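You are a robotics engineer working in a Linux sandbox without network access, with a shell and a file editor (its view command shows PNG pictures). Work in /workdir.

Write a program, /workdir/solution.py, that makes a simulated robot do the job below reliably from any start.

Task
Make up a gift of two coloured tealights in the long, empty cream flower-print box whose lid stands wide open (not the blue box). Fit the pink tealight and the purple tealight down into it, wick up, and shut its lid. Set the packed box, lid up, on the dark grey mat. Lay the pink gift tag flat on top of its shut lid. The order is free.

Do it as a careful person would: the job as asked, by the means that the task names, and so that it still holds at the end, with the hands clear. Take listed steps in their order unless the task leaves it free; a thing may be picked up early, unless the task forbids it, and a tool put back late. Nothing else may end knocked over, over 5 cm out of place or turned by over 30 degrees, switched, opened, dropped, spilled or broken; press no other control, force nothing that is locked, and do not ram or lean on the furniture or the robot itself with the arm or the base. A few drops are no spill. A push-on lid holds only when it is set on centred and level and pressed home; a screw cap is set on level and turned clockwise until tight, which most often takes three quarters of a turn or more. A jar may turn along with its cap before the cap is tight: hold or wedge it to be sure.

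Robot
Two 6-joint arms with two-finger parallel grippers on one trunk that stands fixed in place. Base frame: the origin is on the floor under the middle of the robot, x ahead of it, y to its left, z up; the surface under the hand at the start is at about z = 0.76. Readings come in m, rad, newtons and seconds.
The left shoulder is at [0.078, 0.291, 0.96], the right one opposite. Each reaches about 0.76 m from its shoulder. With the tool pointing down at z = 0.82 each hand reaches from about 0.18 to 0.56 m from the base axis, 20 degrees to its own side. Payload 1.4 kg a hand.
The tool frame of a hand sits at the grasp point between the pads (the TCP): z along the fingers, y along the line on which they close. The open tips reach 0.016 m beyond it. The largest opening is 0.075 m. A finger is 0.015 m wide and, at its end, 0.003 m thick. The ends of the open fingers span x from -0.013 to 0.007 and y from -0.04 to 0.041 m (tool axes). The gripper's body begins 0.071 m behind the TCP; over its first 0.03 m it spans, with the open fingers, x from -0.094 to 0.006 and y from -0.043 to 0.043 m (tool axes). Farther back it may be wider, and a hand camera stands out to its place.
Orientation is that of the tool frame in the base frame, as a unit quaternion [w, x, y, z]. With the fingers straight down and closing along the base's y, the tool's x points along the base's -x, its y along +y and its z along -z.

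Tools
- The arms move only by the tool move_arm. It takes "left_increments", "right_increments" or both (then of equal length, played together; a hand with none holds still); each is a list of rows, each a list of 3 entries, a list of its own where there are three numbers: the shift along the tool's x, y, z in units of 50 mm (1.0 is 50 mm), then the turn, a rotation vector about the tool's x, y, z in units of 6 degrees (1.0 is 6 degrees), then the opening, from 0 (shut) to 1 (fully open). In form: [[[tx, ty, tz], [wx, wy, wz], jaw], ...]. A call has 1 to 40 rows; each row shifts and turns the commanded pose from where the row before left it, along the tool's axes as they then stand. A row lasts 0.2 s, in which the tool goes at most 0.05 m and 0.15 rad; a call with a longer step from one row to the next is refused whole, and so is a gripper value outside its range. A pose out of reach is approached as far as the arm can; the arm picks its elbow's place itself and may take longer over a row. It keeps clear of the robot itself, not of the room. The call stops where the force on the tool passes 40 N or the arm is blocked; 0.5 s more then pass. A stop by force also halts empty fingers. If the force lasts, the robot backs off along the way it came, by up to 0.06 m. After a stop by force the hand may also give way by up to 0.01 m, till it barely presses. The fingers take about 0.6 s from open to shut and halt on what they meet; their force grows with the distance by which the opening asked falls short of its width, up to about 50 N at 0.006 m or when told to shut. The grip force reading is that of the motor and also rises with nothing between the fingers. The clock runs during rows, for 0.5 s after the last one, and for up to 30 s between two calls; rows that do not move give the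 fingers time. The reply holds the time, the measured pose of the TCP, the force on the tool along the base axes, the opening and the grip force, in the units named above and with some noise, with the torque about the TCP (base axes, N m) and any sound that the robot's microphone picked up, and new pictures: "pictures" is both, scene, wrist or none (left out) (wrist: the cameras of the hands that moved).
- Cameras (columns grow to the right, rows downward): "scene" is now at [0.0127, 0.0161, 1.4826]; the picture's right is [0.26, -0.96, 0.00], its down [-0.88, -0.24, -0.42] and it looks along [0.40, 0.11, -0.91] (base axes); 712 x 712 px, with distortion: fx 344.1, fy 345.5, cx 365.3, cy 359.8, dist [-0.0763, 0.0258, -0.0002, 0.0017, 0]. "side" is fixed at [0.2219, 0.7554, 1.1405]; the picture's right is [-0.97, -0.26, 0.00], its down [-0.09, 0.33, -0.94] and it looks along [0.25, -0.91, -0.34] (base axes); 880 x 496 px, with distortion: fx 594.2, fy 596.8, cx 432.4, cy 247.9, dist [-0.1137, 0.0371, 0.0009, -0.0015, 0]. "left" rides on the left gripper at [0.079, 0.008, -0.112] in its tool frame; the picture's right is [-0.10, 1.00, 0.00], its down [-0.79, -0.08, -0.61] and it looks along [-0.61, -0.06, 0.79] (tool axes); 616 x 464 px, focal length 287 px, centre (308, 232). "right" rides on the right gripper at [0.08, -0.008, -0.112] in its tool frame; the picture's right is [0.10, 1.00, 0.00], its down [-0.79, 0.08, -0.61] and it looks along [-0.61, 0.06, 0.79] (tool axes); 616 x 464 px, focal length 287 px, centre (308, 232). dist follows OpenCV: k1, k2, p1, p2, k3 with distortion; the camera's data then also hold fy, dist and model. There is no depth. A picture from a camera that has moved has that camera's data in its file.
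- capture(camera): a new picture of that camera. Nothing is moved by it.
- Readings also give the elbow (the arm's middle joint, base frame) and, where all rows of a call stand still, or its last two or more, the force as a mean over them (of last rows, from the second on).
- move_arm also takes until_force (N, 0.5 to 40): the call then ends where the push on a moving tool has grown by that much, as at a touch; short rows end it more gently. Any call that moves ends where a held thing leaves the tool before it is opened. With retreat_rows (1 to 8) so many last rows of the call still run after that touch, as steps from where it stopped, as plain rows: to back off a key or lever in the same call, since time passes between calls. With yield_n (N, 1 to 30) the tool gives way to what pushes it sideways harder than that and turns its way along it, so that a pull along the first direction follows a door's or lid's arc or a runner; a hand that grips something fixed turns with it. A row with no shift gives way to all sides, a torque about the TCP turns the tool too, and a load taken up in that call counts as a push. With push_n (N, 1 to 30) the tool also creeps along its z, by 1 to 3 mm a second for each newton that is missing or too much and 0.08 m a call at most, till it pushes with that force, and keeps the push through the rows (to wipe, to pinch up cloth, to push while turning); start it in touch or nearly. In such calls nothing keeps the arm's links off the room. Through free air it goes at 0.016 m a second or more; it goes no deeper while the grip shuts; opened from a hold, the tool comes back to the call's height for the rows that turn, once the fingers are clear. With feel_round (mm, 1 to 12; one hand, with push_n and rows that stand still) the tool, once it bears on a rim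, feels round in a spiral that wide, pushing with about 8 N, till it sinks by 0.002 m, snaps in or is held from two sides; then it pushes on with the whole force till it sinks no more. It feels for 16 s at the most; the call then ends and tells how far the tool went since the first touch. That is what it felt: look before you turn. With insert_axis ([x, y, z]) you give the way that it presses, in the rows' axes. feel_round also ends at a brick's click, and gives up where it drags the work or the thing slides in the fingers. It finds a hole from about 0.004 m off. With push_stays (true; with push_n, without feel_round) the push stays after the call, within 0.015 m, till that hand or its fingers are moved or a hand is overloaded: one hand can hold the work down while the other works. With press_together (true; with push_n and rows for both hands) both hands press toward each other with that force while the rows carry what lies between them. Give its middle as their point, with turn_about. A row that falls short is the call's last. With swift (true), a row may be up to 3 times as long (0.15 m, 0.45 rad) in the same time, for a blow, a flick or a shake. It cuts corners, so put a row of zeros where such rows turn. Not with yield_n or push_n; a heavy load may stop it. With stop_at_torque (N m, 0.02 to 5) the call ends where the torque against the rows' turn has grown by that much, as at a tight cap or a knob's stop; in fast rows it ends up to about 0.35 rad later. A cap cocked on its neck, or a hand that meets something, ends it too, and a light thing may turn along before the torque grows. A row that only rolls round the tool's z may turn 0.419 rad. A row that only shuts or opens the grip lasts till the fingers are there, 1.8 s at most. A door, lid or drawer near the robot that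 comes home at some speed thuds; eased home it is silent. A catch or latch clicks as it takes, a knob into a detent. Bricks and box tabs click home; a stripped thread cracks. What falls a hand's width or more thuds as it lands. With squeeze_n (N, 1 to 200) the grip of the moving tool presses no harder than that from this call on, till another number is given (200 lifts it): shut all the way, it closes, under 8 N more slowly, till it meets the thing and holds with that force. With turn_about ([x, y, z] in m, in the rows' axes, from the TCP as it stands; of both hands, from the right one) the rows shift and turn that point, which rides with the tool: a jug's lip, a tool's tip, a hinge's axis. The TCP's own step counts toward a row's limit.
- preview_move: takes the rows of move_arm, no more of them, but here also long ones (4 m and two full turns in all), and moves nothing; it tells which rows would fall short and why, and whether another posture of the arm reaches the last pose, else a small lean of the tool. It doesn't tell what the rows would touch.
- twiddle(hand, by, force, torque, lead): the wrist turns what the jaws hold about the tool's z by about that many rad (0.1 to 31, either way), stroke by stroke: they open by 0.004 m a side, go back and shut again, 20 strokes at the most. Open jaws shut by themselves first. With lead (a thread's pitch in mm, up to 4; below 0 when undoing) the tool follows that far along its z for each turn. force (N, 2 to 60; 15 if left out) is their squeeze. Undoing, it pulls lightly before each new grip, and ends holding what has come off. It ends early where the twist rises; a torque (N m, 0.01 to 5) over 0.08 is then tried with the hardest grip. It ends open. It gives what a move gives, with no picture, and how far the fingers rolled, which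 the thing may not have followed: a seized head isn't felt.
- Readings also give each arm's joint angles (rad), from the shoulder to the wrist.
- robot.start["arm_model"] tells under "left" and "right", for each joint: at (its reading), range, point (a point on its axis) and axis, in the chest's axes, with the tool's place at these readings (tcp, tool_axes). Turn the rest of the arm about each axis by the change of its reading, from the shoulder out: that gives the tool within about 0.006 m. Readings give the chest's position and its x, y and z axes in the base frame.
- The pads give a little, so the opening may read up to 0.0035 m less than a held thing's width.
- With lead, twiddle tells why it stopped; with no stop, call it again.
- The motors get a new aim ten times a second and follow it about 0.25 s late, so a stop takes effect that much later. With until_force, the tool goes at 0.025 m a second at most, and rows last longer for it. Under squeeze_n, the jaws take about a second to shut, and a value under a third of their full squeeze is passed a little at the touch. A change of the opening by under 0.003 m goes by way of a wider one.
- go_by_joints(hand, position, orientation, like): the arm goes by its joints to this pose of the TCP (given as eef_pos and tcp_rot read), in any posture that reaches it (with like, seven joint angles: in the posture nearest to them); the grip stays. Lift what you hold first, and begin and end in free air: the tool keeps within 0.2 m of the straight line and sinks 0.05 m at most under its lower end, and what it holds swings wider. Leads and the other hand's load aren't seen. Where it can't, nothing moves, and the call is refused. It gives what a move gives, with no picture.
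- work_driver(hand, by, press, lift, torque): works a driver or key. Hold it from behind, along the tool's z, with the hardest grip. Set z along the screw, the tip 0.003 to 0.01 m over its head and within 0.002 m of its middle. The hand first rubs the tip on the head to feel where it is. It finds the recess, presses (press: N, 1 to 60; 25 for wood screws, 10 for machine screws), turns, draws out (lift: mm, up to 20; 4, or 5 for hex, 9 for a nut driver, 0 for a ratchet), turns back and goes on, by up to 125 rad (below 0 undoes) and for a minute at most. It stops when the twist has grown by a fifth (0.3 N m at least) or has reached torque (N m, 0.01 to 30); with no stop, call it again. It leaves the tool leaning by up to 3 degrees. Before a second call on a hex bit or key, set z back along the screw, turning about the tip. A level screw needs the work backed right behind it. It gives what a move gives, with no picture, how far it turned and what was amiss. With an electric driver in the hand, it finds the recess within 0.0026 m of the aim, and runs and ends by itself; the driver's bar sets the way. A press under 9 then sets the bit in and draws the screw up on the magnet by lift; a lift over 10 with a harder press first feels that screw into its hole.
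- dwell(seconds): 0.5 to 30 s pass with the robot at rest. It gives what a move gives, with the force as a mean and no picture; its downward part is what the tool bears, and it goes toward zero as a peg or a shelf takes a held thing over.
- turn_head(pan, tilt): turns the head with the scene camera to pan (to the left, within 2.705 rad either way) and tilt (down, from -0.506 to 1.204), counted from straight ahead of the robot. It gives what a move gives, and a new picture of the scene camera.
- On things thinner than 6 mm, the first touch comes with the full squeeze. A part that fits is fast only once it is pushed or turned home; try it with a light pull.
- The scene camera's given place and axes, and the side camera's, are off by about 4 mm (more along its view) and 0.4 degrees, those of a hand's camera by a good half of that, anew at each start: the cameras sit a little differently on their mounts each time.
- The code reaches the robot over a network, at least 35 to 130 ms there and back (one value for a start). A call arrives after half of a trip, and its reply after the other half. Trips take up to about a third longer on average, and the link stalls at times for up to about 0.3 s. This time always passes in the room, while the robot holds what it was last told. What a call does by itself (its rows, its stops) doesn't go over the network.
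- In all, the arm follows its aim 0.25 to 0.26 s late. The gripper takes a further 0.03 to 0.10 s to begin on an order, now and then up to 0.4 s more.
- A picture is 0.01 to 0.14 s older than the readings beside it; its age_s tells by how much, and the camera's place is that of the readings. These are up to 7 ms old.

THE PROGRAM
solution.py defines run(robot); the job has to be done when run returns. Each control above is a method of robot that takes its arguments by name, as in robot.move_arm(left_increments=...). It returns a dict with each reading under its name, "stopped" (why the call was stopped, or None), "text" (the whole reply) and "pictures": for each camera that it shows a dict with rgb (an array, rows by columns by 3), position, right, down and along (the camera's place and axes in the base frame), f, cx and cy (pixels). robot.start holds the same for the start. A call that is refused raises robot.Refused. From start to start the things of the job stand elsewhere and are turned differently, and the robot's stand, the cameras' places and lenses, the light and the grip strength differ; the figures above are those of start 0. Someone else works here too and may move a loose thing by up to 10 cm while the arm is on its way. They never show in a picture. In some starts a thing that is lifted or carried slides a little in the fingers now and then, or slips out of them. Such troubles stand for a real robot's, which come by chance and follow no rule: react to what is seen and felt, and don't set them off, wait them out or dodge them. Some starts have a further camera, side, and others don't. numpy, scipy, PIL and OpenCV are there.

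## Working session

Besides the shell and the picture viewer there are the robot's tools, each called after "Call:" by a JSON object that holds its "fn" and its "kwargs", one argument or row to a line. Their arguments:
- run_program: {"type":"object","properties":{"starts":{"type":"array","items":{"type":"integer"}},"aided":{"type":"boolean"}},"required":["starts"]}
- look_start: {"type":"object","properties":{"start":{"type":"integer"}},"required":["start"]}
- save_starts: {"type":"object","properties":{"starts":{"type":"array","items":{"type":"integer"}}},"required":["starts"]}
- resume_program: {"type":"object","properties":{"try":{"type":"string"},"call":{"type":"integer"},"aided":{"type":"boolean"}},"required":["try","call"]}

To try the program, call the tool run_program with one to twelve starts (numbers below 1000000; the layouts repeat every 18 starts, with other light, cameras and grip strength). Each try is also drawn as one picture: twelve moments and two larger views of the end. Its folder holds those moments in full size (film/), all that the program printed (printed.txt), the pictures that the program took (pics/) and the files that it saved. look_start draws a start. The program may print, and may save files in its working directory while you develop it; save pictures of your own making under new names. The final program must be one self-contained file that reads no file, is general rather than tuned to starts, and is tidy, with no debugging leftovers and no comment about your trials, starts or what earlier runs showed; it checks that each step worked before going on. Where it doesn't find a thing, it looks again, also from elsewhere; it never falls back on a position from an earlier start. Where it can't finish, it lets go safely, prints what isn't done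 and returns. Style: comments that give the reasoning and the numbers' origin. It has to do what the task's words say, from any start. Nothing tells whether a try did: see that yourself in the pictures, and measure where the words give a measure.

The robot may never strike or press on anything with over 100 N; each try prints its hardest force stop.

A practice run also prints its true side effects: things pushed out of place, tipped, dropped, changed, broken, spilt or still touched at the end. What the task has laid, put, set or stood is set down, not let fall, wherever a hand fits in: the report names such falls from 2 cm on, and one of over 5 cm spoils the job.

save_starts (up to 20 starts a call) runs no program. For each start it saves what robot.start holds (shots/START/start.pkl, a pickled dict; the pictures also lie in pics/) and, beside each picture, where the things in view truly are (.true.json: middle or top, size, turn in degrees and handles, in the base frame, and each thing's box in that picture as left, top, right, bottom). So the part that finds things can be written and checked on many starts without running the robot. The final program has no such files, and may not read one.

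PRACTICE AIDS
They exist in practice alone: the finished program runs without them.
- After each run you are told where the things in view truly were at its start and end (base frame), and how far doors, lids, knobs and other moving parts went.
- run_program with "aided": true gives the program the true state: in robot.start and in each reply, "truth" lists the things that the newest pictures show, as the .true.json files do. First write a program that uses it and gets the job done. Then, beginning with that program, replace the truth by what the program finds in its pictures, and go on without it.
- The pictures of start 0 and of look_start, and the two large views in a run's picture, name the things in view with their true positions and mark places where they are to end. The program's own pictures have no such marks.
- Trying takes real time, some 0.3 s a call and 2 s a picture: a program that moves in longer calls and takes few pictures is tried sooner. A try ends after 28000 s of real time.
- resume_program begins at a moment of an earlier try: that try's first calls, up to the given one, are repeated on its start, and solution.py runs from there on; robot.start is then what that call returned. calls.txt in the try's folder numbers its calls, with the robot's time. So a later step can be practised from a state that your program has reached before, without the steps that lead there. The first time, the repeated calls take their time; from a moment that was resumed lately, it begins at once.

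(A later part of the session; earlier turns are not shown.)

```bash
cd /workdir; cat > dev/lib0.py <<'E'
import numpy as np, pickle, time, os
from scipy.spatial.transform import Rotation as Ro
np.set_printoptions(precision=4, suppress=True, linewidth=200)
def quat_R(q): return Ro.from_quat([q[1],q[2],q[3],q[0]]).as_matrix()
def rv(v): return Ro.from_rotvec(v).as_matrix()
def logR(R): return Ro.from_matrix(R).as_rotvec()
DOWN=np.diag([-1.,1,-1])
def tool(yaw=0,lean=0,roll=0):
    "degrees; lean>0: fingers point away from the camera side"
    return rv([0,0,np.radians(yaw)])@DOWN@rv([0,-np.radians(lean),0])@rv([np.radians(roll),0,0])
LOG=[]
class Arm:
    def __init__(s,robot,h):
        s.r=robot;s.h=h;s.take(robot.start);s.cp=s.p.copy();s.cR=s.R.copy();s.jaw=1.0
    def take(s,o):
        h=s.h;s.o=o;s.p=np.array(o[h+'_eef_pos']);s.R=quat_R(o[h+'_tcp_rot']);s.f=np.array(o[h+'_ft_force']);s.w=o[h+'_grip_width'];s.q=np.array(o[h+'_joint angles'])
    def rows(s,p0,R0,p,R,jaw,step=0.04,ang=0.12):
        w=logR(R0.T@R);n=int(max(1,np.ceil(np.linalg.norm(p-p0)/step),np.ceil(np.linalg.norm(w)/ang)))
        out=[];Rc=R0
        for i in range(n):
            out.append([list(map(float,Rc.T@(p-p0)/n/0.05)),list(map(float,w/n/np.radians(6))),jaw]);Rc=Rc@rv(w/n)
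        return out
    def call(s,rows,tag='',**k):
        o=s.r.move_arm(**{s.h+'_increments':rows},**k);s.take(o);LOG.append((tag,o))
        print(f"{tag:12s} t={o['t']:.1f} {s.h[0]} p={s.p} dp={(s.p-s.cp)*1000} dR={np.degrees(logR(s.R@s.cR.T)).round(2)} f={s.f} w={s.w} g={o[s.h+'_grasp_force']} stop={o['stopped']}")
        return o
    def go(s,p,R=None,jaw=None,still=0,step=0.04,tag='go',frm='cmd',**k):
        p=np.array(p,float);R=s.cR if R is None else R
        if jaw is not None:s.jaw=jaw
        p0,R0=(s.cp,s.cR) if frm=='cmd' else (s.p,s.R)
        rows=s.rows(p0,R0,p,R,s.jaw,step)+[[[0,0,0],[0,0,0],s.jaw]]*still
        s.cp=p;s.cR=R
        return s.call(rows,tag,**k)
def dump():
    pickle.dump(LOG,open('log.pkl','wb'))
E
cat > dev/e1.py <<'E'
def run(robot):
    print(os.getcwd(),os.cpu_count(),[a for a in dir(robot) if a[0]!='_'])
    L=Arm(robot,'left');R=Arm(robot,'right')
    for i in range(3): o=L.go(L.cp,tag='zero')
    print(o['text']); print(o.keys())
    L.go([0.3,0.3,0.92],tool())
    for i in range(3): L.go(L.cp,tag='zero',still=2)
    print(L.q)
    L.go([0.42,0.25,0.88],tool())
    for i in range(2): L.go(L.cp,tag='zero',still=2)
    for ax in range(3):
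        for sg in (1,-1):
            for i in range(5):
                d=np.zeros(3);d[ax]=sg*0.002
                L.go(L.cp+d,tag=f'ax{ax}{sg}')
                print('      ',L.q)
    L.go([0.25,0.45,0.98],tool())
    o=robot.turn_head(pan=0.0,tilt=1.1);LOG.append(('head',o));print(o['text'])
    for yaw,p in ((9,[0.42,0.05,0.92]),(9,[0.47,0.05,0.88]),(9,[0.485,0.055,0.85]),(-45,[0.46,0.09,0.88]),(-81,[0.47,0.10,0.88]),(-81,[0.47,0.15,0.85])):
        L.go(p,tool(yaw),pictures='both',still=1);print(L.q)
    print(robot.preview_move(left_increments=[[[-4,0,0],[0,0,0],1]]))
    dump()
E
cat dev/lib0.py dev/e1.py > solution.py
```

```text
(no output)
```

Call:
{"fn": "run_program", "kwargs": {
  "starts": [0],
  "aided": true
}}

```text
start 0: the program ran to its end; ended at 52 s after 49 calls; force stops 0; side effects: none; picture: runs/002_start0/film.png
truly, at the start (base frame, m): tealight middle [0.5, -0.063, 0.772], turned -110.0 degrees; flowered gift box top [0.485, 0.055, 0.766], turned 99.0 degrees; tealight middle [0.516, 0.274, 0.767], turned -159.0 degrees; flowered gift box lid middle [0.455, 0.05, 0.805], turned to 120.2 degrees (shut 0.0, open 135.0); flowered gift box middle [0.485, 0.055, 0.774], turned 99.0 degrees; piercing mat top [0.312, 0.18, 0.769], turned 148.0 degrees; chipboard tag middle [0.333, -0.18, 0.761], turned 6.0 degrees; piercing mat middle [0.312, 0.18, 0.764], turned 152.0 degrees; peach paper sheet middle [0.495, -0.4, 0.76], its own corners [[0.417, -0.298, 0.761], [0.425, -0.508, 0.76], [0.573, -0.502, 0.76], [0.565, -0.293, 0.76]], 100% lying open; powdered tag middle [0.455, -0.625, 0.761], turned -85.0 degrees; ribbon middle [0.55, 0.137, 0.771], its own corners [[0.52, 0.152, 0.776], [0.52, 0.152, 0.767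], [0.531, 0.107, 0.767], [0.53, 0.107, 0.776]], 13% lying open; peach ribbon spool middle [0.552, 0.137, 0.771], turned -90.0 degrees; chipboard tag middle [0.465, 0.4, 0.761], turned -82.0 degrees; grid pad middle [0.57, 0.002, 0.762], turned -90.0 degrees; paper piercer middle [0.582, 0.034, 0.77], turned -64.0 degrees; rubber stamp middle [0.63, -0.44, 0.773], turned -80.0 degrees
truly, at the end (base frame, m): tealight middle [0.5, -0.063, 0.772], turned -110.0 degrees; flowered gift box top [0.485, 0.055, 0.766], turned 99.0 degrees; tealight middle [0.516, 0.274, 0.767], turned -159.0 degrees; flowered gift box lid middle [0.455, 0.05, 0.805], turned to 120.2 degrees (shut 0.0, open 135.0); flowered gift box middle [0.485, 0.055, 0.774], turned 99.0 degrees; piercing mat top [0.312, 0.18, 0.769], turned 148.0 degrees; chipboard tag middle [0.333, -0.18, 0.761], turned 6.0 degrees; ribbon middle [0.55, 0.137, 0.771], its own corners [[0.52, 0.152, 0.776], [0.52, 0.152, 0.767], [0.531, 0.107, 0.767], [0.53, 0.107, 0.776]], 13% lying open; peach ribbon spool middle [0.552, 0.137, 0.771], turned -90.0 degrees; piercing mat middle [0.312, 0.18, 0.764], turned 152.0 degrees; paper piercer middle [0.582, 0.034, 0.77], turned -64.0 degrees; grid pad middle [0.57, 0.002, 0.762], turned -90.0 degrees; bead pot lid middle [0.66, 0.257, 0.784], turned -90.0 degrees; bead pot middle [0.663, 0.257, 0.773], turned -90.0 degrees; chipboard tag middle [0.465, 0.4, 0.761], turned -82.0 degrees; finished gift middle [0.646, -0.042, 0.782], turned -132.0 degrees
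truly, parts that move: flowered gift box lid turns from 0 (shut) to 135 (open) degrees: 120.2 at the start, 120.2 to 120.2 on the way, 120.2 at the end
[0.087, -0.524, 0.0] rad about the base axes)', 'truth': [{'name': 'tealight', 'centre': [0.5, -0.063, 0.772], 'size': [0.036, 0.036, 0.015], 'yaw': -110.0, 'tilt': 0, 'foot_top_z': [0.765, 0.78]}, {'name': 'flowered gift box', 'top': [0.485, 0.055, 0.766], 'size': [0.159, 0.038], 'yaw': 99.0}, {'name': 'tealight', 'centre': [0.516, 0.274, 0.767], 'size': [0.036, 0.036, 0.015], 'yaw': -159.0, 'tilt': 0, 'foot_top_z': [0.76, 0.775]}, {'name': 'flowered gift box lid', 'centre': [0.455, 0.05, 0.805], 'handles': [[0.446, 0.049, 0.819]], 'moves': 'turns', 'axis': [0.16, -0.99, 0.0], 'pivot': [0.466, 0.052, 0.785], 'now': 120.2, 'shut_open': [0.0, 135.0]}, {'name': 'flowered gift box', 'centre': [0.485, 0.055, 0.774], 'size': [0.162, 0.04, 0.019], 'yaw': 99.0, 'tilt': 0, 'foot_top_z': [0.765, 0.784]}, {'name': 'piercing mat', 'top': [0.312, 0.18, 0.769], 'size': [0.116, 0.09], 'yaw': 148.0}, {'name': 'chipboard tag', 'centre': [0.333, -0.18, 0.761], 'size': [0.09, 0.05, 0.001], 'yaw': 6.0, 'tilt': 0, 'foot_top_z': [0.76, 0.761]}, {'name': 'ribbon', 'centre': [0.55, 0.137, 0.771], 'corners': [[0.585, 0.152, 0.776], [0.536, 0.171, 0.766], [0.518, 0.12, 0.776], [0.565, 0.103, 0.776]], 'top_z': 0.776, 'own_corners': [[0.52, 0.152, 0.776], [0.52, 0.152, 0.767], [0.531, 0.107, 0.767], [0.53, 0.107, 0.776]], 'lies_open': 0.13}, {'name': 'peach ribbon spool', 'centre': [0.552, 0.137, 0.771], 'size': [0.083, 0.083, 0.013], 'yaw': -90.0, 'tilt': 0, 'foot_top_z': [0.765, 0.778]}, {'name': 'piercing mat', 'centre': [0.312, 0.18, 0.764], 'size': [0.125, 0.1, 0.009], 'yaw': 152.0, 'tilt': 0, 'foot_top_z': [0.76, 0.769]}, {'name': 'paper piercer',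 'centre': [0.582, 0.034, 0.77], 'size': [0.133, 0.01, 0.01], 'yaw': -64.0, 'tilt': 0, 'foot_top_z': [0.765, 0.775]}, {'name': 'grid pad', 'centre': [0.57, 0.002, 0.762], 'size': [0.433, 0.279, 0.005], 'yaw': -90.0, 'tilt': 0, 'foot_top_z': [0.76, 0.765]}, {'name': 'bead pot lid', 'centre': [0.66, 0.257, 0.784], 'size': [0.063, 0.068, 0.007], 'yaw': -90.0, 'tilt': 0, 'foot_top_z': [0.781, 0.788]}, {'name': 'bead pot', 'centre': [0.663, 0.257, 0.773], 'size': [0.059, 0.059, 0.026], 'yaw': -90.0, 'tilt': 0, 'foot_top_z': [0.76, 0.786]}, {'name': 'chipboard tag', 'centre': [0.465, 0.4, 0.761], 'size': [0.09, 0.05, 0.001], 'yaw': -82.0, 'tilt': 0, 'foot_top_z': [0.76, 0.761]}, {'name': 'finished gift', 'centre': [0.646, -0.042, 0.782], 'size': [0.16, 0.047, 0.033], 'yaw': -132.0, 'tilt': 0, 'foot_top_z': [0.765, 0.798]}], 'pictures': {}}
```

```bash
cd /workdir; ls runs/002_start0 runs/002_start0/*/; cut -c1-900 runs/002_start0/printed.txt; head -5 runs/002_start0/calls.txt
```

```text
runs/002_start0:
calls.txt
film
film.png
log.pkl
pics
printed.txt
solution.py

runs/002_start0/film/:
00_0s.png
01_5s.png
02_16s.png
03_21s.png
04_26s.png
05_36s.png
06_41s.png
07_45s.png
08_46s.png
09_48s.png
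10_52s.png
11_52s.png

runs/002_start0/pics/:
000_left.json
000_left.png
000_right.json
000_right.png
000_scene.json
000_scene.png
000_side.json
000_side.png
049_scene.json
049_scene.png
050_left.json
050_left.png
050_scene.json
050_scene.png
051_left.json
051_left.png
051_scene.json
051_scene.png
052_left.json
052_left.png
052_scene.json
052_scene.png
053_left.json
053_left.png
053_scene.json
053_scene.png
054_left.json
054_left.png
054_scene.json
054_scene.png
055_left.json
055_left.png
055_scene.json
055_scene.png
/workdir/runs/002_start0 2 ['Refused', 'start']
zero         t=0.8 l p=[0.2966 0.152  0.9971] dp=[0.1 0.1 0.1] dR=[0. 0. 0.] f=[-0.7  0.2 -0.3] w=0.0749 g=0.0 stop=None
zero         t=1.7 l p=[0.2966 0.152  0.9971] dp=[0.1 0.1 0.1] dR=[0. 0. 0.] f=[ 0.4  0.4 -0.1] w=0.0749 g=0.0 stop=None
zero         t=2.5 l p=[0.2966 0.152  0.9971] dp=[0.1 0.1 0.1] dR=[0. 0. 0.] f=[0.6 1.  0. ] w=0.0749 g=0.0 stop=None
t: 2.5
left_eef_pos: [0.2966, 0.152, 0.9971]
left_tcp_rot: [0.001, 0.0, 1.0, -0.004]
left_ft_force: [0.6, 1.0, 0.0]
left_mean force: [0.12, -0.29, -0.07]
left_torque: [0.02, 0.0, -0.04]
left_grip_width: 0.0749
left_grasp_force: 0.0
left_joint angles: [0.482, 0.168, 0.0, 1.574, 1.393, 1.564, 0.482]
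left_elbow: [0.1191, 0.2686, 1.2191]
right_eef_pos: [0.278, -0.4367, 0.9574]
right_tcp_rot: [-0.004, 0.0, 1.0, -0.005]
right_ft_force: [-0.3, 0.3, -0.6]
right_mean force: [-0.1, -0.19, 0.09]
right_torque: [-0.02, -0.02, 0.0]
right_grip_width: 0.0752
right_grasp_force: 0.0
right_joint angles: [-0.475, 0.094, 0.0, 1.817, 1.232, 1.583, -0.473]
right_elbow: [0.1013, -0.3237, 1.222]
left joints allow a turn about the tool's z of: [2.618, -1.571]
chest position: [0.0001, -0.0, 0.9599]
chest axes: [[1.0, 0.0, 0.0], [0.0, 1.0, 0.0], [0.0, 0.0, 1.0]]
head pan, tilt: [0.269, 1.14]
dict_keys(['stopped', 'text', 't', 'left_eef_pos', 'left_tcp_rot', 'left_ft_force', 'left_mean force', 'left_torque', 'left_grip_width', 'left_grasp_force', 'left_joint angles', 'left_elbow', 'right_eef_pos', 'right_tcp_rot', 'right_ft_force', 'right_mean force', 'right_torque', 'right_grip_width', 'right_grasp_force', 'right_joint angles', 'right_elbow', "left joints allow a turn about the tool's z of", 'chest position', 'chest axes', 'head pan, tilt', 'truth', 'pictures'])
go           t=4.1 l p=[0.3015 0.2993 0.921 ] dp=[ 1.5 -0.7  1. ] dR=[0.   0.   0.23] f=[ 1.6 -0.3  1.6] w=0.0749 g=0.0 stop=None
zero         t=5.4 l p=[0.3014 0.2994 0.921 ] dp=[ 1.4 -0.6  1. ] dR=[0.   0.   0.23] f=[ 1.7 -0.2  1.5] w=0.0749 g=0.1 stop=None
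zero         t=6.6 l p=[0.3013 0.2994 0.921 ] dp=[ 1.3 -0.6  1. ] dR=[0.   0.   0.23] f=[2.3 0.3 0.8] w=0.0749 g=0.1 stop=None
zero         t=7.9 l p=[0.3013 0.2994 0.921 ] dp=[ 1.3 -0.6  1. ] dR=[0.   0.   0.23] f=[ 2.2 -0.1  1.1] w=0.0749 g=0.0 stop=None
[0.002 0.08  0.    1.979 1.082 1.571 0.005]
go           t=9.3 l p=[0.4192 0.2505 0.8843] dp=[-0.8  0.5  4.3] dR=[-0.11 -0.34  0.  ] f=[-6.4  1.6 -1.7] w=0.0749 g=0.1 stop=None
zero         t=10.6 l p=[0.4195 0.2504 0.8844] dp=[-0.5  0.4  4.4] dR=[-0.11 -0.46  0.  ] f=[-6.1  1.8 -0.8] w=0.0749 g=0.2 stop=None
zero         t=11.8 l p=[0.4195 0.2504 0.8844] dp=[-0.5  0.4  4.4] dR=[-0.11 -0.46  0.  ] f=[-3.8  1.3 -0.1] w=0.0749 g=0.1 stop=None
ax01         t=12.7 l p=[0.4209 0.2504 0.8842] dp=[-1.1  0.4  4.2] dR=[-0.11 -0.34  0.  ] f=[-2.4 -0.4 -0.2] w=0.0749 g=0.0 stop=None
       [0.122 0.564 0.    1.48  1.093 1.569 0.122]
ax01         t=13.5 l p=[0.4225 0.2504 0.8826] dp=[-1.5  0.4  2.6] dR=[-0.11 -0.11  0.  ] f=[-8.   2.1 -1.3] w=0.0749 g=0.1 stop=None
       [0.12  0.576 0.    1.47  1.094 1.569 0.12 ]
ax01         t=14.3 l p=[0.425  0.25   0.8822] dp=[-1.   0.   2.2] dR=[-0.11 -0.34  0.  ] f=[-2.  -0.3 -0.2] w=0.0749 g=0.0 stop=None
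       [0.12  0.583 0.    1.457 1.096 1.569 0.122]
ax01         t=15.2 l p=[0.4266 0.2501 0.8822] dp=[-1.4  0.1  2.2] dR=[-0.11 -0.34  0.  ] f=[-5.8  2.   0.2] w=0.0749 g=0.0 stop=None
       [0.12  0.588 0.    1.45  1.098 1.569 0.122]
ax01         t=16.0 l p=[0.4298 0.25   0.8805] dp=[-0.2  0.   0.5] dR=[-0.11 -0.23  0.11] f=[-5.8  1.1 -1.3] w=0.0749 g=0.1 stop=None
       [0.119 0.604 0.    1.431 1.101 1.569 0.12 ]
ax0-1        t=16.9 l p=[0.4301 0.2508 0.8809] dp=[2.1 0.8 0.9] dR=[-0.11 -0.34  0.23] f=[ 4.4 -0.7  1.4] w=0.0749 g=0.1 stop=None
       [0.117 0.602 0.    1.433 1.101 1.569 0.12 ]
ax0-1        t=17.7 l p=[0.4257 0.2504 0.8775] dp=[-0.3  0.4 -2.5] dR=[0.   0.46 0.11] f=[ 5.7 -0.2 -0.8] w=0.0749 g=0.0 stop=None
       [0.12  0.602 0.    1.449 1.098 1.569 0.12 ]
ax0-1        t=18.6 l p=[0.4237 0.2505 0.8763] dp=[-0.3  0.5 -3.7] dR=[0.  0.8 0. ] f=[ 8.8 -0.8 -0.5] w=0.0749 g=0.1 stop=None
       [0.12  0.6   0.    1.457 1.096 1.569 0.12 ]
ax0-1        t=19.4 l p=[0.4214 0.2509 0.8768] dp=[-0.6  0.9 -3.2] dR=[0.   0.8  0.11] f=[ 4.5 -0.7  0.4] w=0.0749 g=0.0 stop=None
       [0.12  0.592 0.    1.471 1.093 1.569 0.12 ]
ax0-1        t=20.2 l p=[0.4192 0.251  0.8766] dp=[-0.8  1.  -3.4] dR=[0.  0.8 0. ] f=[ 6.4 -0.8  0. ] w=0.0749 g=0.0 stop=None
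       [0.12  0.585 0.    1.484 1.087 1.569 0.12 ]
ax11         t=21.1 l p=[0.4191 0.2515 0.8766] dp=[-0.9 -0.5 -3.4] dR=[0.   0.92 0.11] f=[ 4.2 -0.8 -1. ] w=0.0749 g=0.0 stop=None
       [0.119 0.585 0.    1.484 1.089 1.569 0.12 ]
ax11         t=21.9 l p=[0.4192 0.2528 0.8766] dp=[-0.8 -1.2 -3.4] dR=[0.   0.92 0.11] f=[ 1.2 -0.8 -0.3] w=0.0749 g=0.0 stop=None
       [0.117 0.585 0.    1.484 1.089 1.569 0.119]
ax11         t=22.8 l p=[0.4195 0.2542 0.8766] dp=[-0.5 -1.8 -3.4] dR=[0.   0.8  0.23] f=[ 2.6  0.  -0.4] w=0.0749 g=0.1 stop=None
       [0.112 0.585 0.    1.484 1.089 1.569 0.115]
ax11         t=23.6 l p=[0.4203 0.257  0.8765] dp=[ 0.3 -1.  -3.5] dR=[0.   0.69 0.23] f=[ 4.4 -0.9  0.4] w=0.0749 g=0.0 stop=None
       [0.105 0.583 0.    1.484 1.087 1.569 0.108]
ax11         t=24.5 l p=[0.4194 0.2589 0.8773] dp=[-0.6 -1.1 -2.7] dR=[0.   0.8  0.23] f=[ 3.6 -1.1 -0.7] w=0.0749 g=0.1 stop=None
       [0.101 0.579 0.    1.487 1.087 1.569 0.105]
ax1-1        t=25.3 l p=[0.419  0.258  0.8768] dp=[-1.   0.  -3.2] dR=[0.   0.8  0.11] f=[ 4.1 -0.7 -0.3] w=0.0749 g=0.0 stop=None
       [0.103 0.579 0.    1.491 1.086 1.569 0.105]
ax1-1        t=26.2 l p=[0.419  0.2574 0.8767] dp=[-1.   1.4 -3.3] dR=[0.  0.8 0. ] f=[ 2.2 -1.1 -0.8] w=0.0749 g=0.0 stop=None
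       [0.105 0.579 0.    1.491 1.086 1.569 0.105]
ax1-1        t=27.0 l p=[0.419  0.2566 0.8767] dp=[-1.   2.6 -3.3] dR=[0.   0.69 0.11] f=[ 3.  -0.2  0.1] w=0.0749 g=0.1 stop=None
       [0.106 0.579 0.    1.491 1.086 1.569 0.108]
ax1-1        t=27.8 l p=[0.4187 0.2542 0.8765] dp=[-1.3  2.2 -3.5] dR=[0.   0.69 0.  ] f=[ 2.6  0.3 -0.1] w=0.0749 g=0.1 stop=None
       [0.112 0.579 0.    1.491 1.084 1.569 0.113]
ax1-1        t=28.7 l p=[0.4185 0.2522 0.8768] dp=[-1.5  2.2 -3.2] dR=[0.   0.69 0.  ] f=[ 3.7  0.1 -0.9] w=0.0749 g=0.1 stop=None
       [0.117 0.579 0.    1.491 1.084 1.569 0.117]
ax21         t=29.5 l p=[0.4175 0.2523 0.8771] dp=[-2.5  2.3 -4.9] dR=[0.   1.03 0.  ] f=[-1.2  1.  -1.8] w=0.0749 g=0.2 stop=None
       [0.117 0.579 0.    1.491 1.089 1.569 0.117]
ax21         t=30.4 l p=[0.4178 0.2522 0.8783] dp=[-2.2  2.2 -5.7] dR=[0.   0.92 0.  ] f=[-0.4  0.5 -2. ] w=0.0749 g=0.1 stop=None
       [0.119 0.579 0.    1.485 1.093 1.569 0.119]
ax21         t=31.2 l p=[0.4175 0.2518 0.8797] dp=[-2.5  1.8 -6.3] dR=[0.   1.15 0.  ] f=[-2.9  0.7 -2.6] w=0.0749 g=0.1 stop=None
       [0.119 0.578 0.    1.48  1.101 1.569 0.119]
ax21         t=32.0 l p=[0.4171 0.2517 0.8809] dp=[-2.9  1.7 -7.1] dR=[0.   1.15 0.  ] f=[-2.2  1.5 -2. ] w=0.0749 g=0.0 stop=None
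       [0.119 0.574 0.    1.48  1.105 1.569 0.119]
ax21         t=32.9 l p=[0.4175 0.2519 0.8833] dp=[-2.5  1.9 -6.7] dR=[0.   1.03 0.  ] f=[ 0.6  0.  -1.9] w=0.0749 g=0.1 stop=None
       [0.119 0.574 0.    1.471 1.114 1.569 0.119]
ax2-1        t=33.7 l p=[0.4177 0.2519 0.8833] dp=[-2.3  1.9 -4.7] dR=[0.   1.03 0.  ] f=[ 1.3  0.5 -1.9] w=0.0749 g=0.0 stop=None
       [0.119 0.574 0.    1.471 1.112 1.569 0.119]
ax2-1        t=34.6 l p=[0.419  0.2516 0.8829] dp=[-1.   1.6 -3.1] dR=[0.   0.69 0.  ] f=[ 1.1 -0.2 -0.7] w=0.0749 g=0.1 stop=None
       [0.119 0.576 0.    1.471 1.108 1.569 0.119]
ax2-1        t=35.4 l p=[0.4199 0.2512 0.8827] dp=[-0.1  1.2 -1.3] dR=[0.   0.46 0.  ] f=[ 2.  -0.1  0.7] w=0.0749 g=0.1 stop=None
       [0.119 0.576 0.    1.471 1.103 1.569 0.119]
ax2-1        t=36.3 l p=[0.42   0.2513 0.8806] dp=[ 0.   1.3 -1.4] dR=[0.   0.46 0.  ] f=[ 2.8  0.2 -0.3] w=0.0749 g=0.2 stop=None
       [0.12  0.576 0.    1.478 1.093 1.569 0.12 ]
ax2-1        t=37.1 l p=[0.4202 0.2511 0.8794] dp=[ 0.2  1.1 -0.6] dR=[-0.11  0.34  0.  ] f=[2.1 0.2 0.3] w=0.0749 g=0.2 stop=None
       [0.12  0.576 0.    1.484 1.087 1.569 0.12 ]
go           t=39.4 l p=[0.248  0.4524 0.974 ] dp=[-2.   2.4 -6. ] dR=[-0.34  1.15  0.23] f=[ 1.  0. -2.] w=0.0749 g=0.1 stop=None
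t: 40.7
left_eef_pos: [0.2481, 0.4525, 0.974]
left_tcp_rot: [-0.01, -0.002, 1.0, -0.003]
left_ft_force: [0.0, 0.1, -2.2]
left_torque: [0.07, -0.01, 0.05]
left_grip_width: 0.0749
left_grasp_force: 0.0
left_joint angles: [-0.578, 0.04, 0.0, 1.813, 1.309, 1.578, -0.574]
left_elbow: [0.0844, 0.3169, 1.227]
right_eef_pos: [0.2779, -0.4368, 0.9574]
right_tcp_rot: [-0.004, 0.0, 1.0, -0.005]
right_ft_force: [-0.3, 0.4, 0.2]
right_torque: [0.02, 0.01, 0.01]
right_grip_width: 0.0752
right_grasp_force: 0.1
right_joint angles: [-0.475, 0.094, 0.0, 1.817, 1.232, 1.583, -0.473]
right_elbow: [0.1013, -0.3237, 1.222]
chest position: [0.0001, -0.0, 0.9599]
chest axes: [[1.0, 0.0, 0.0], [0.0, 1.0, 0.0], [0.0, 0.0, 1.0]]
head pan, tilt: [0.002, 1.098]
go           t=43.7 l p=[0.4224 0.0508 0.9226] dp=[2.4 0.8 2.6] dR=[-0.53 -0.62 -0.4 ] f=[-2.3  0.6  0. ] w=0.0749 g=0.1 stop=None
[0.538 0.853 0.    0.84  1.435 1.567 0.688]
go           t=44.8 l p=[0.4756 0.0407 0.8921] dp=[ 5.6 -9.3 12.1] dR=[-2.64 -4.46  0.18] f=[-10.8   6.2  -3.4] w=0.0749 g=0.0 stop=None
[0.503 1.107 0.    0.48  1.466 1.569 0.663]
go           t=46.0 l p=[0.4919 0.0477 0.8531] dp=[ 6.9 -7.3  3.1] dR=[-2.11 -3.85  0.18] f=[-5.7  3.5 -3.3] w=0.0749 g=0.1 stop=None
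[0.475 1.225 0.    0.405 1.435 1.569 0.637]
go           t=48.4 l p=[0.4499 0.0924 0.88  ] dp=[-10.1   2.4   0. ] dR=[0.18 0.42 0.59] f=[12.5 -6.   1.3] w=0.0749 g=0.1 stop=None
[ 0.515  0.944  0.     0.846  1.36   1.569 -0.26 ]
go           t=50.5 l p=[0.4606 0.1024 0.8795] dp=[-9.4  2.4 -0.5] dR=[0.21 0.42 0.66] f=[ 3.2 -1.2 -1.2] w=0.0749 g=0.0 stop=None
[ 0.532  0.88   0.     0.965  1.304  1.569 -0.869]
go           t=51.8 l p=[0.4611 0.1498 0.8507] dp=[-8.9 -0.2  0.7] dR=[0.06 0.25 0.41] f=[ 5.4 -3.3 -0.6] w=0.0749 g=0.0 stop=None
[ 0.443  0.785  0.     1.248  1.114  1.571 -0.963]
{'stopped': None, 'text': 'left hand would fall short: row 1 (row 1: joint 4 at its end (1 is at the shoulder); short by 0.093 m and 0.0 rad; no clear posture reaches the last pose from here; it does with the tool turned by [0.087, -0.524, 0.0] rad about the base axes)', 'left hand would fall short': 'row 1 (row 1: joint 4 at its end (1 is at the shoulder); short by 0.093 m and 0.0 rad; no clear posture reaches the last pose from here; it does with the tool turned by [0.087, -0.524, 0.0] rad about the base axes)', 'truth': [{'name': 'tealight', 'centre': [0.5, -0.063, 0.772], 'size': [0.036, 0.036, 0.015], 'yaw': -110.0, 'tilt': 0, 'foot_top_z': [0.765, 0.78]}, {'name': 'flowered gift box', 'top': [0.485, 0.055, 0.766], 'size': [0.159, 0.038], 'yaw': 99.0}, {'name': 'tealight', 'centre': [0.516, 0.274, 0.767], 'size': [0.036, 0.036, 0.015], 'yaw': -159.0, 'tilt': 0, 'foot_top_z': [0.76, 
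1 0.8 s move_arm
2 1.7 s move_arm
3 2.5 s move_arm
4 4.1 s move_arm
5 5.4 s move_arm
```

```bash
cd /workdir; cat > dev/mont.py <<'E'
import cv2,sys,numpy as np
out,cols,scale=sys.argv[1],int(sys.argv[2]),float(sys.argv[3])
ims=[]
for f in sys.argv[4:]:
    i=cv2.imread(f);i=cv2.resize(i,None,fx=scale,fy=scale,interpolation=cv2.INTER_AREA if scale<1 else cv2.INTER_CUBIC)
    cv2.putText(i,f.split('/')[-1][:-4],(3,12),0,0.45,(0,255,255),1);ims.append(i)
H=max(i.shape[0] for i in ims);W=max(i.shape[1] for i in ims)
R=(len(ims)+cols-1)//cols
M=np.zeros((H*R,W*cols,3),np.uint8)
for k,i in enumerate(ims): M[k//cols*H:k//cols*H+i.shape[0],k%cols*W:k%cols*W+i.shape[1]]=i
cv2.imwrite(out,M)
E
python3 dev/mont.py v/a.png 2 1 runs/002_start0/pics/05?_left.png
```

```text
(no output)
```

View /workdir/v/a.png

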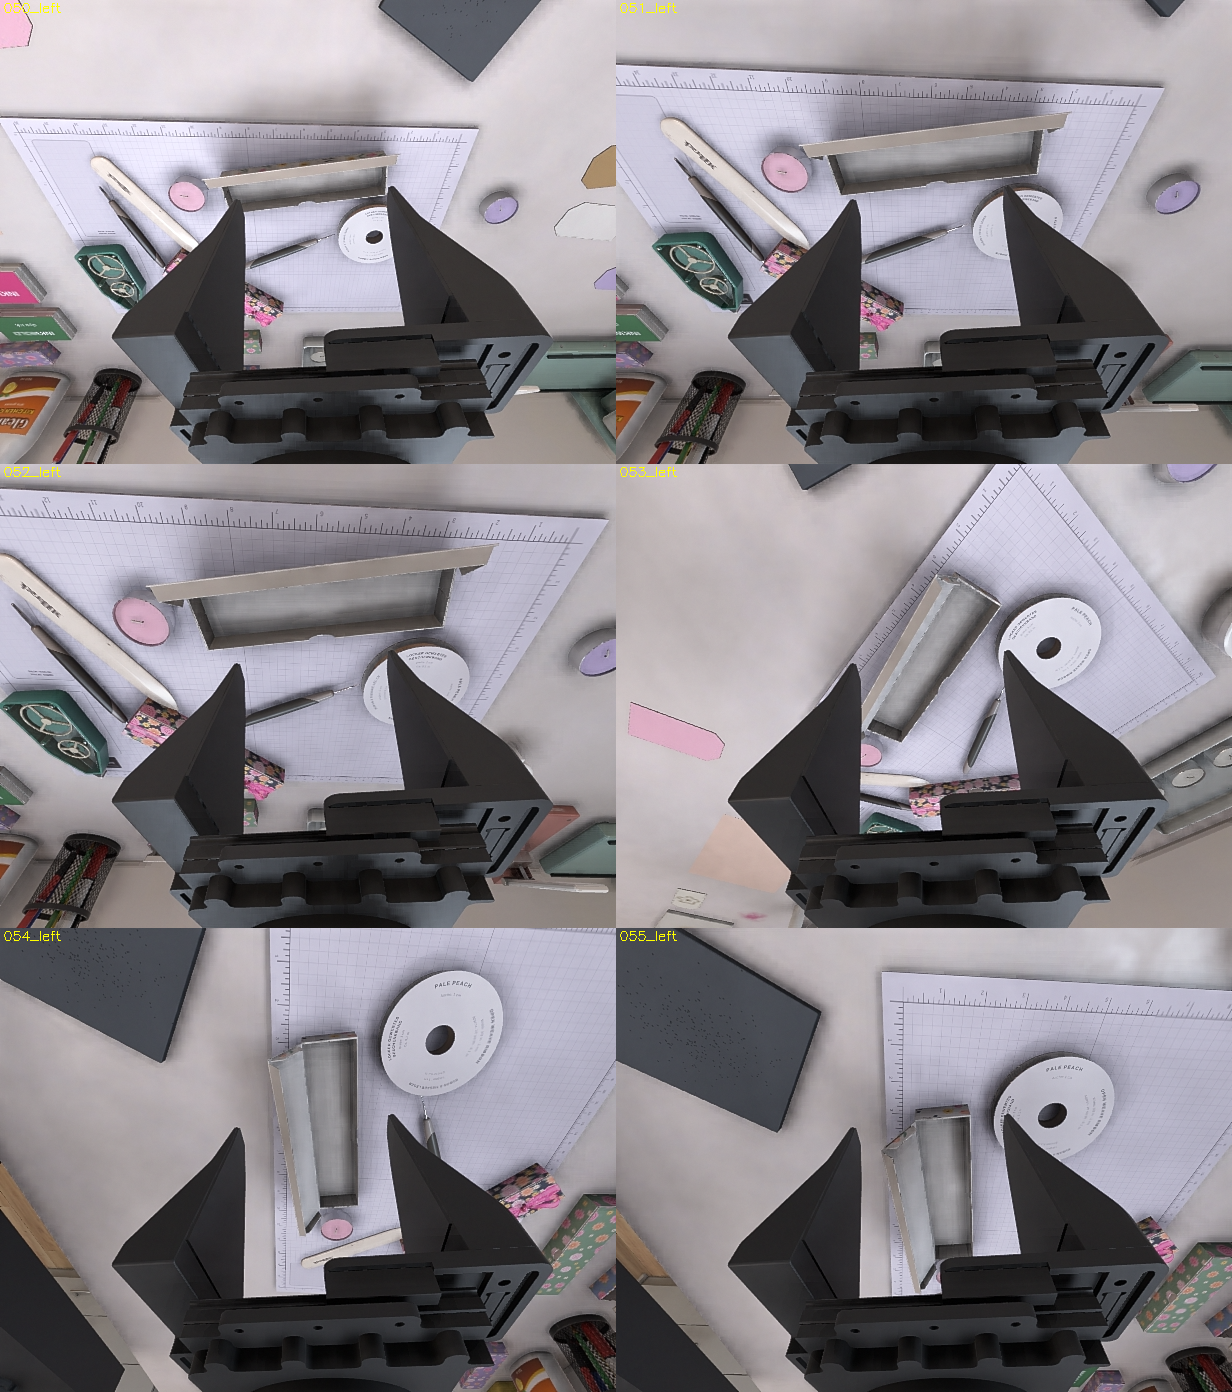

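View /workdir/runs/002_start0/film.png

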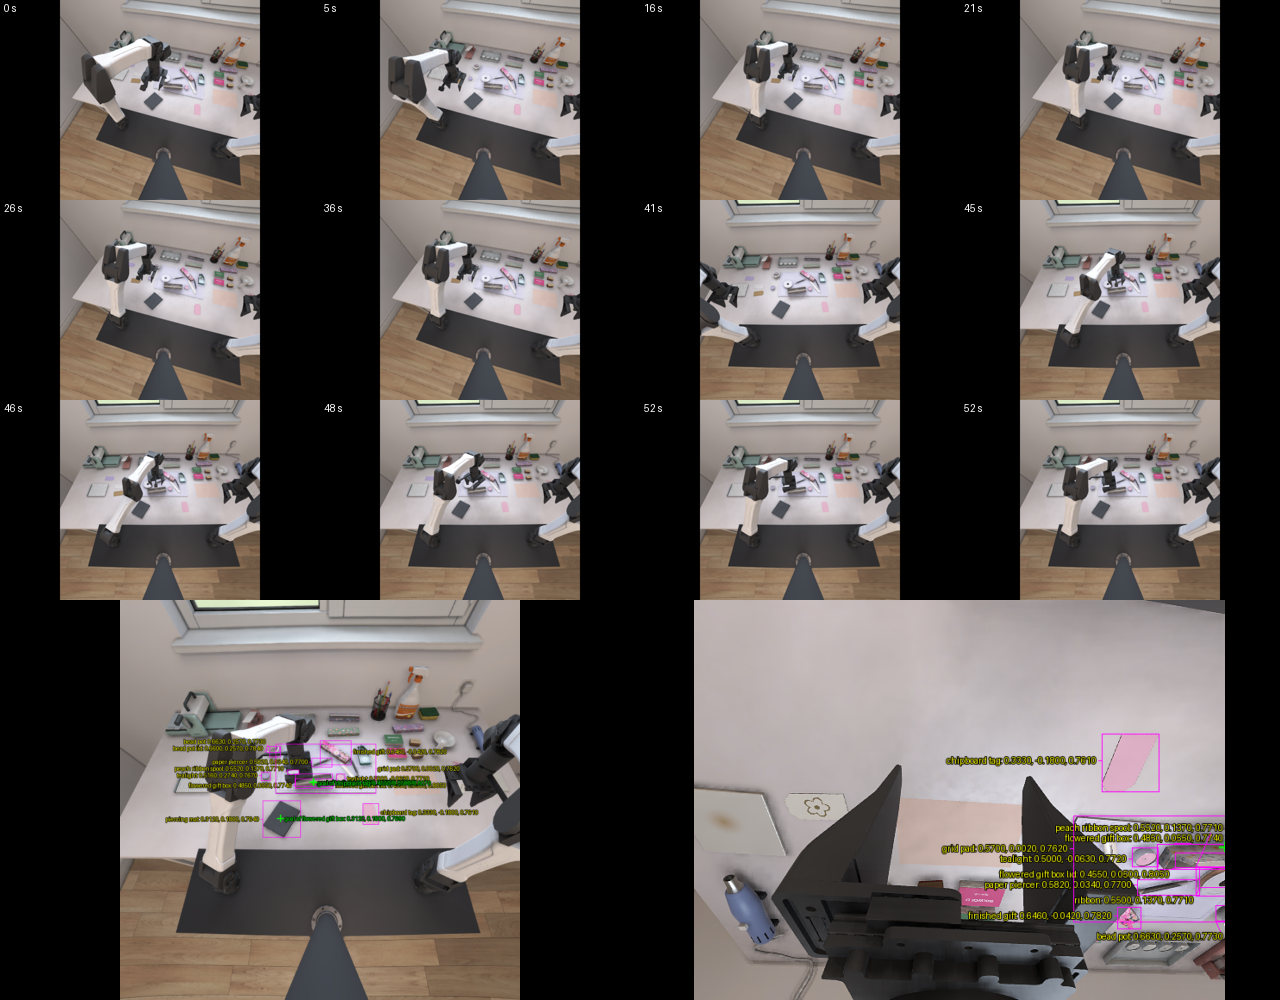

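```bash
cd /workdir; cat >> dev/lib0.py <<'E'
SIDE={'left':1,'right':-1}
LIM=np.array([[-2.583,3.019],[-1.536,2.059],[0.035,3.054],[-1.536,1.536],[0.035,3.107],[-2.059,2.059]])
UP,FORE,BEND=0.264,np.hypot(0.06,0.245),np.arctan2(0.06,0.245)
def ik(h,p,R):
    "returns q(6), spare reach"
    s=SIDE[h];W=p-R@np.array([0.044,0,0.1663])-np.array([0.06,0.3*s,0.96])
    psi=np.arctan2(W[1],W[0]);M=rv([0,0,-psi])@R
    b=np.arcsin(np.clip(-M[1,2],-1,1));a=np.arctan2(M[0,2],M[2,2])%(2*np.pi);c=np.arctan2(M[1,0],M[1,1])
    r=np.hypot(W[0],W[1])-0.02-0.074*np.sin(a);z=W[2]-0.074*np.cos(a);d=np.hypot(r,z)
    e=np.arccos(np.clip((d*d-UP**2-FORE**2)/(2*UP*FORE),-1,1))
    q2=np.arctan2(r,z)-np.arctan2(FORE*np.sin(e),UP+FORE*np.cos(e));q3=e+BEND
    return np.array([-s*psi,q2,q3,a-q2-q3,np.pi/2-s*b,-s*c]),UP+FORE-d
def ok(h,p,R,m=0.08,sp=0.012):
    q,s=ik(h,np.array(p,float),R)
    return s>sp and np.all(q>LIM[:,0]+m) and np.all(q<LIM[:,1]-m)
E
cat > dev/t.py <<'E'
exec(open('dev/lib0.py').read())
for t,o in pickle.load(open('runs/002_start0/log.pkl','rb'))[-4:]:
    for h in SIDE: print(ik(h,np.array(o[h+'_eef_pos']),quat_R(o[h+'_tcp_rot'])),o[h+'_joint angles'])
E
python3 dev/t.py
cat > dev/e2.py <<'E'
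def path_ok(A,p,R):
    w=logR(A.cR.T@R)
    return all(ok(A.h,A.cp+(p-A.cp)*t,A.cR@rv(w*t),0.03,0.004) for t in np.linspace(0.1,1,10))
def run(robot):
    L=Arm(robot,'left');R=Arm(robot,'right');rng=np.random.default_rng(int(robot.start['left_eef_pos'][0]*1e4))
    LOG.append(('start',robot.start))
    L.go([0.25,0.47,0.96],tool());R.go([0.25,-0.47,0.96],tool())
    o=robot.turn_head(pan=0.0,tilt=1.1);LOG.append(('head',o))
    box=[t for t in o['truth'] if t['name']=='flowered gift box' and 'centre' in t][0];c=np.array(box['centre'])
    for A in (L,R):
        s=SIDE[A.h]
        A.go([0.33,0.15*s,0.92],tool(0,10))
        n=0
        while n<16:
            p=np.array([rng.uniform(0.27,c[0]),c[1]+rng.uniform(-0.2,0.2),rng.uniform(0.87,0.93)])
            Rt=tool(rng.uniform(-70,40)*s,rng.uniform(0,25),rng.uniform(-10,10))
            if not path_ok(A,p,Rt): continue
            A.go(p,Rt,pictures='wrist',still=1,tag='rand');n+=1
        p=np.array([c[0]-0.09,c[1]+0.1*s,0.87]);Rt=tool(-20*s,20)
        A.go([0.33,0.15*s,0.92],tool(0,10))
        A.go(p,Rt,pictures='wrist',still=1,tag='small')
        for ax in range(3):
            for sg in (1,-1):
                for i in range(2):
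                    d=np.zeros(3);d[ax]=sg*0.006
                    A.go(A.cp+d,tag='small',pictures='wrist')
        for j in (0.75,0.5,0.25,0):
            A.go(A.cp,jaw=j,still=4,tag='jaw',pictures='wrist')
        A.go([0.33,0.15*s,0.92],tool(0,10),jaw=1)
        A.go([0.25,0.47*s,0.96],tool())
    dump()
E
cat dev/lib0.py dev/e2.py > solution.py
```

```text
(array([0.4758, 1.2251, 0.403 , 1.437 , 1.5689, 0.6361]), np.float64(0.0017087810656122304)) [0.475, 1.225, 0.0, 0.405, 1.435, 1.569, 0.637]
(array([-0.4743,  0.0953,  1.8168,  1.232 ,  1.5833, -0.4743]), np.float64(0.1521686176610456)) [-0.475, 0.094, 0.0, 1.817, 1.232, 1.583, -0.473]
(array([ 0.5145,  0.944 ,  0.8467,  1.3588,  1.5698, -0.2606]), np.float64(0.023545853112680704)) [0.515, 0.944, 0.0, 0.846, 1.36, 1.569, -0.26]
(array([-0.4743,  0.0953,  1.8168,  1.232 ,  1.5833, -0.4743]), np.float64(0.1521686176610456)) [-0.475, 0.094, 0.0, 1.817, 1.232, 1.583, -0.475]
(array([ 0.5333,  0.8814,  0.9627,  1.3057,  1.5702, -0.869 ]), np.float64(0.03330512936025476)) [0.532, 0.88, 0.0, 0.965, 1.304, 1.569, -0.869]
(array([-0.4743,  0.0953,  1.8168,  1.232 ,  1.5833, -0.4743]), np.float64(0.1521686176610456)) [-0.475, 0.094, 0.0, 1.817, 1.232, 1.583, -0.475]
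(array([ 0.4425,  0.7865,  1.2466,  1.1129,  1.5699, -0.9642]), np.float64(0.06395583383491016)) [0.443, 0.785, 0.0, 1.248, 1.114, 1.571, -0.963]
(array([-0.4743,  0.0953,  1.8168,  1.232 ,  1.5833, -0.4743]), np.float64(0.1521686176610456)) [-0.475, 0.094, 0.0, 1.817, 1.232, 1.583, -0.475]
```

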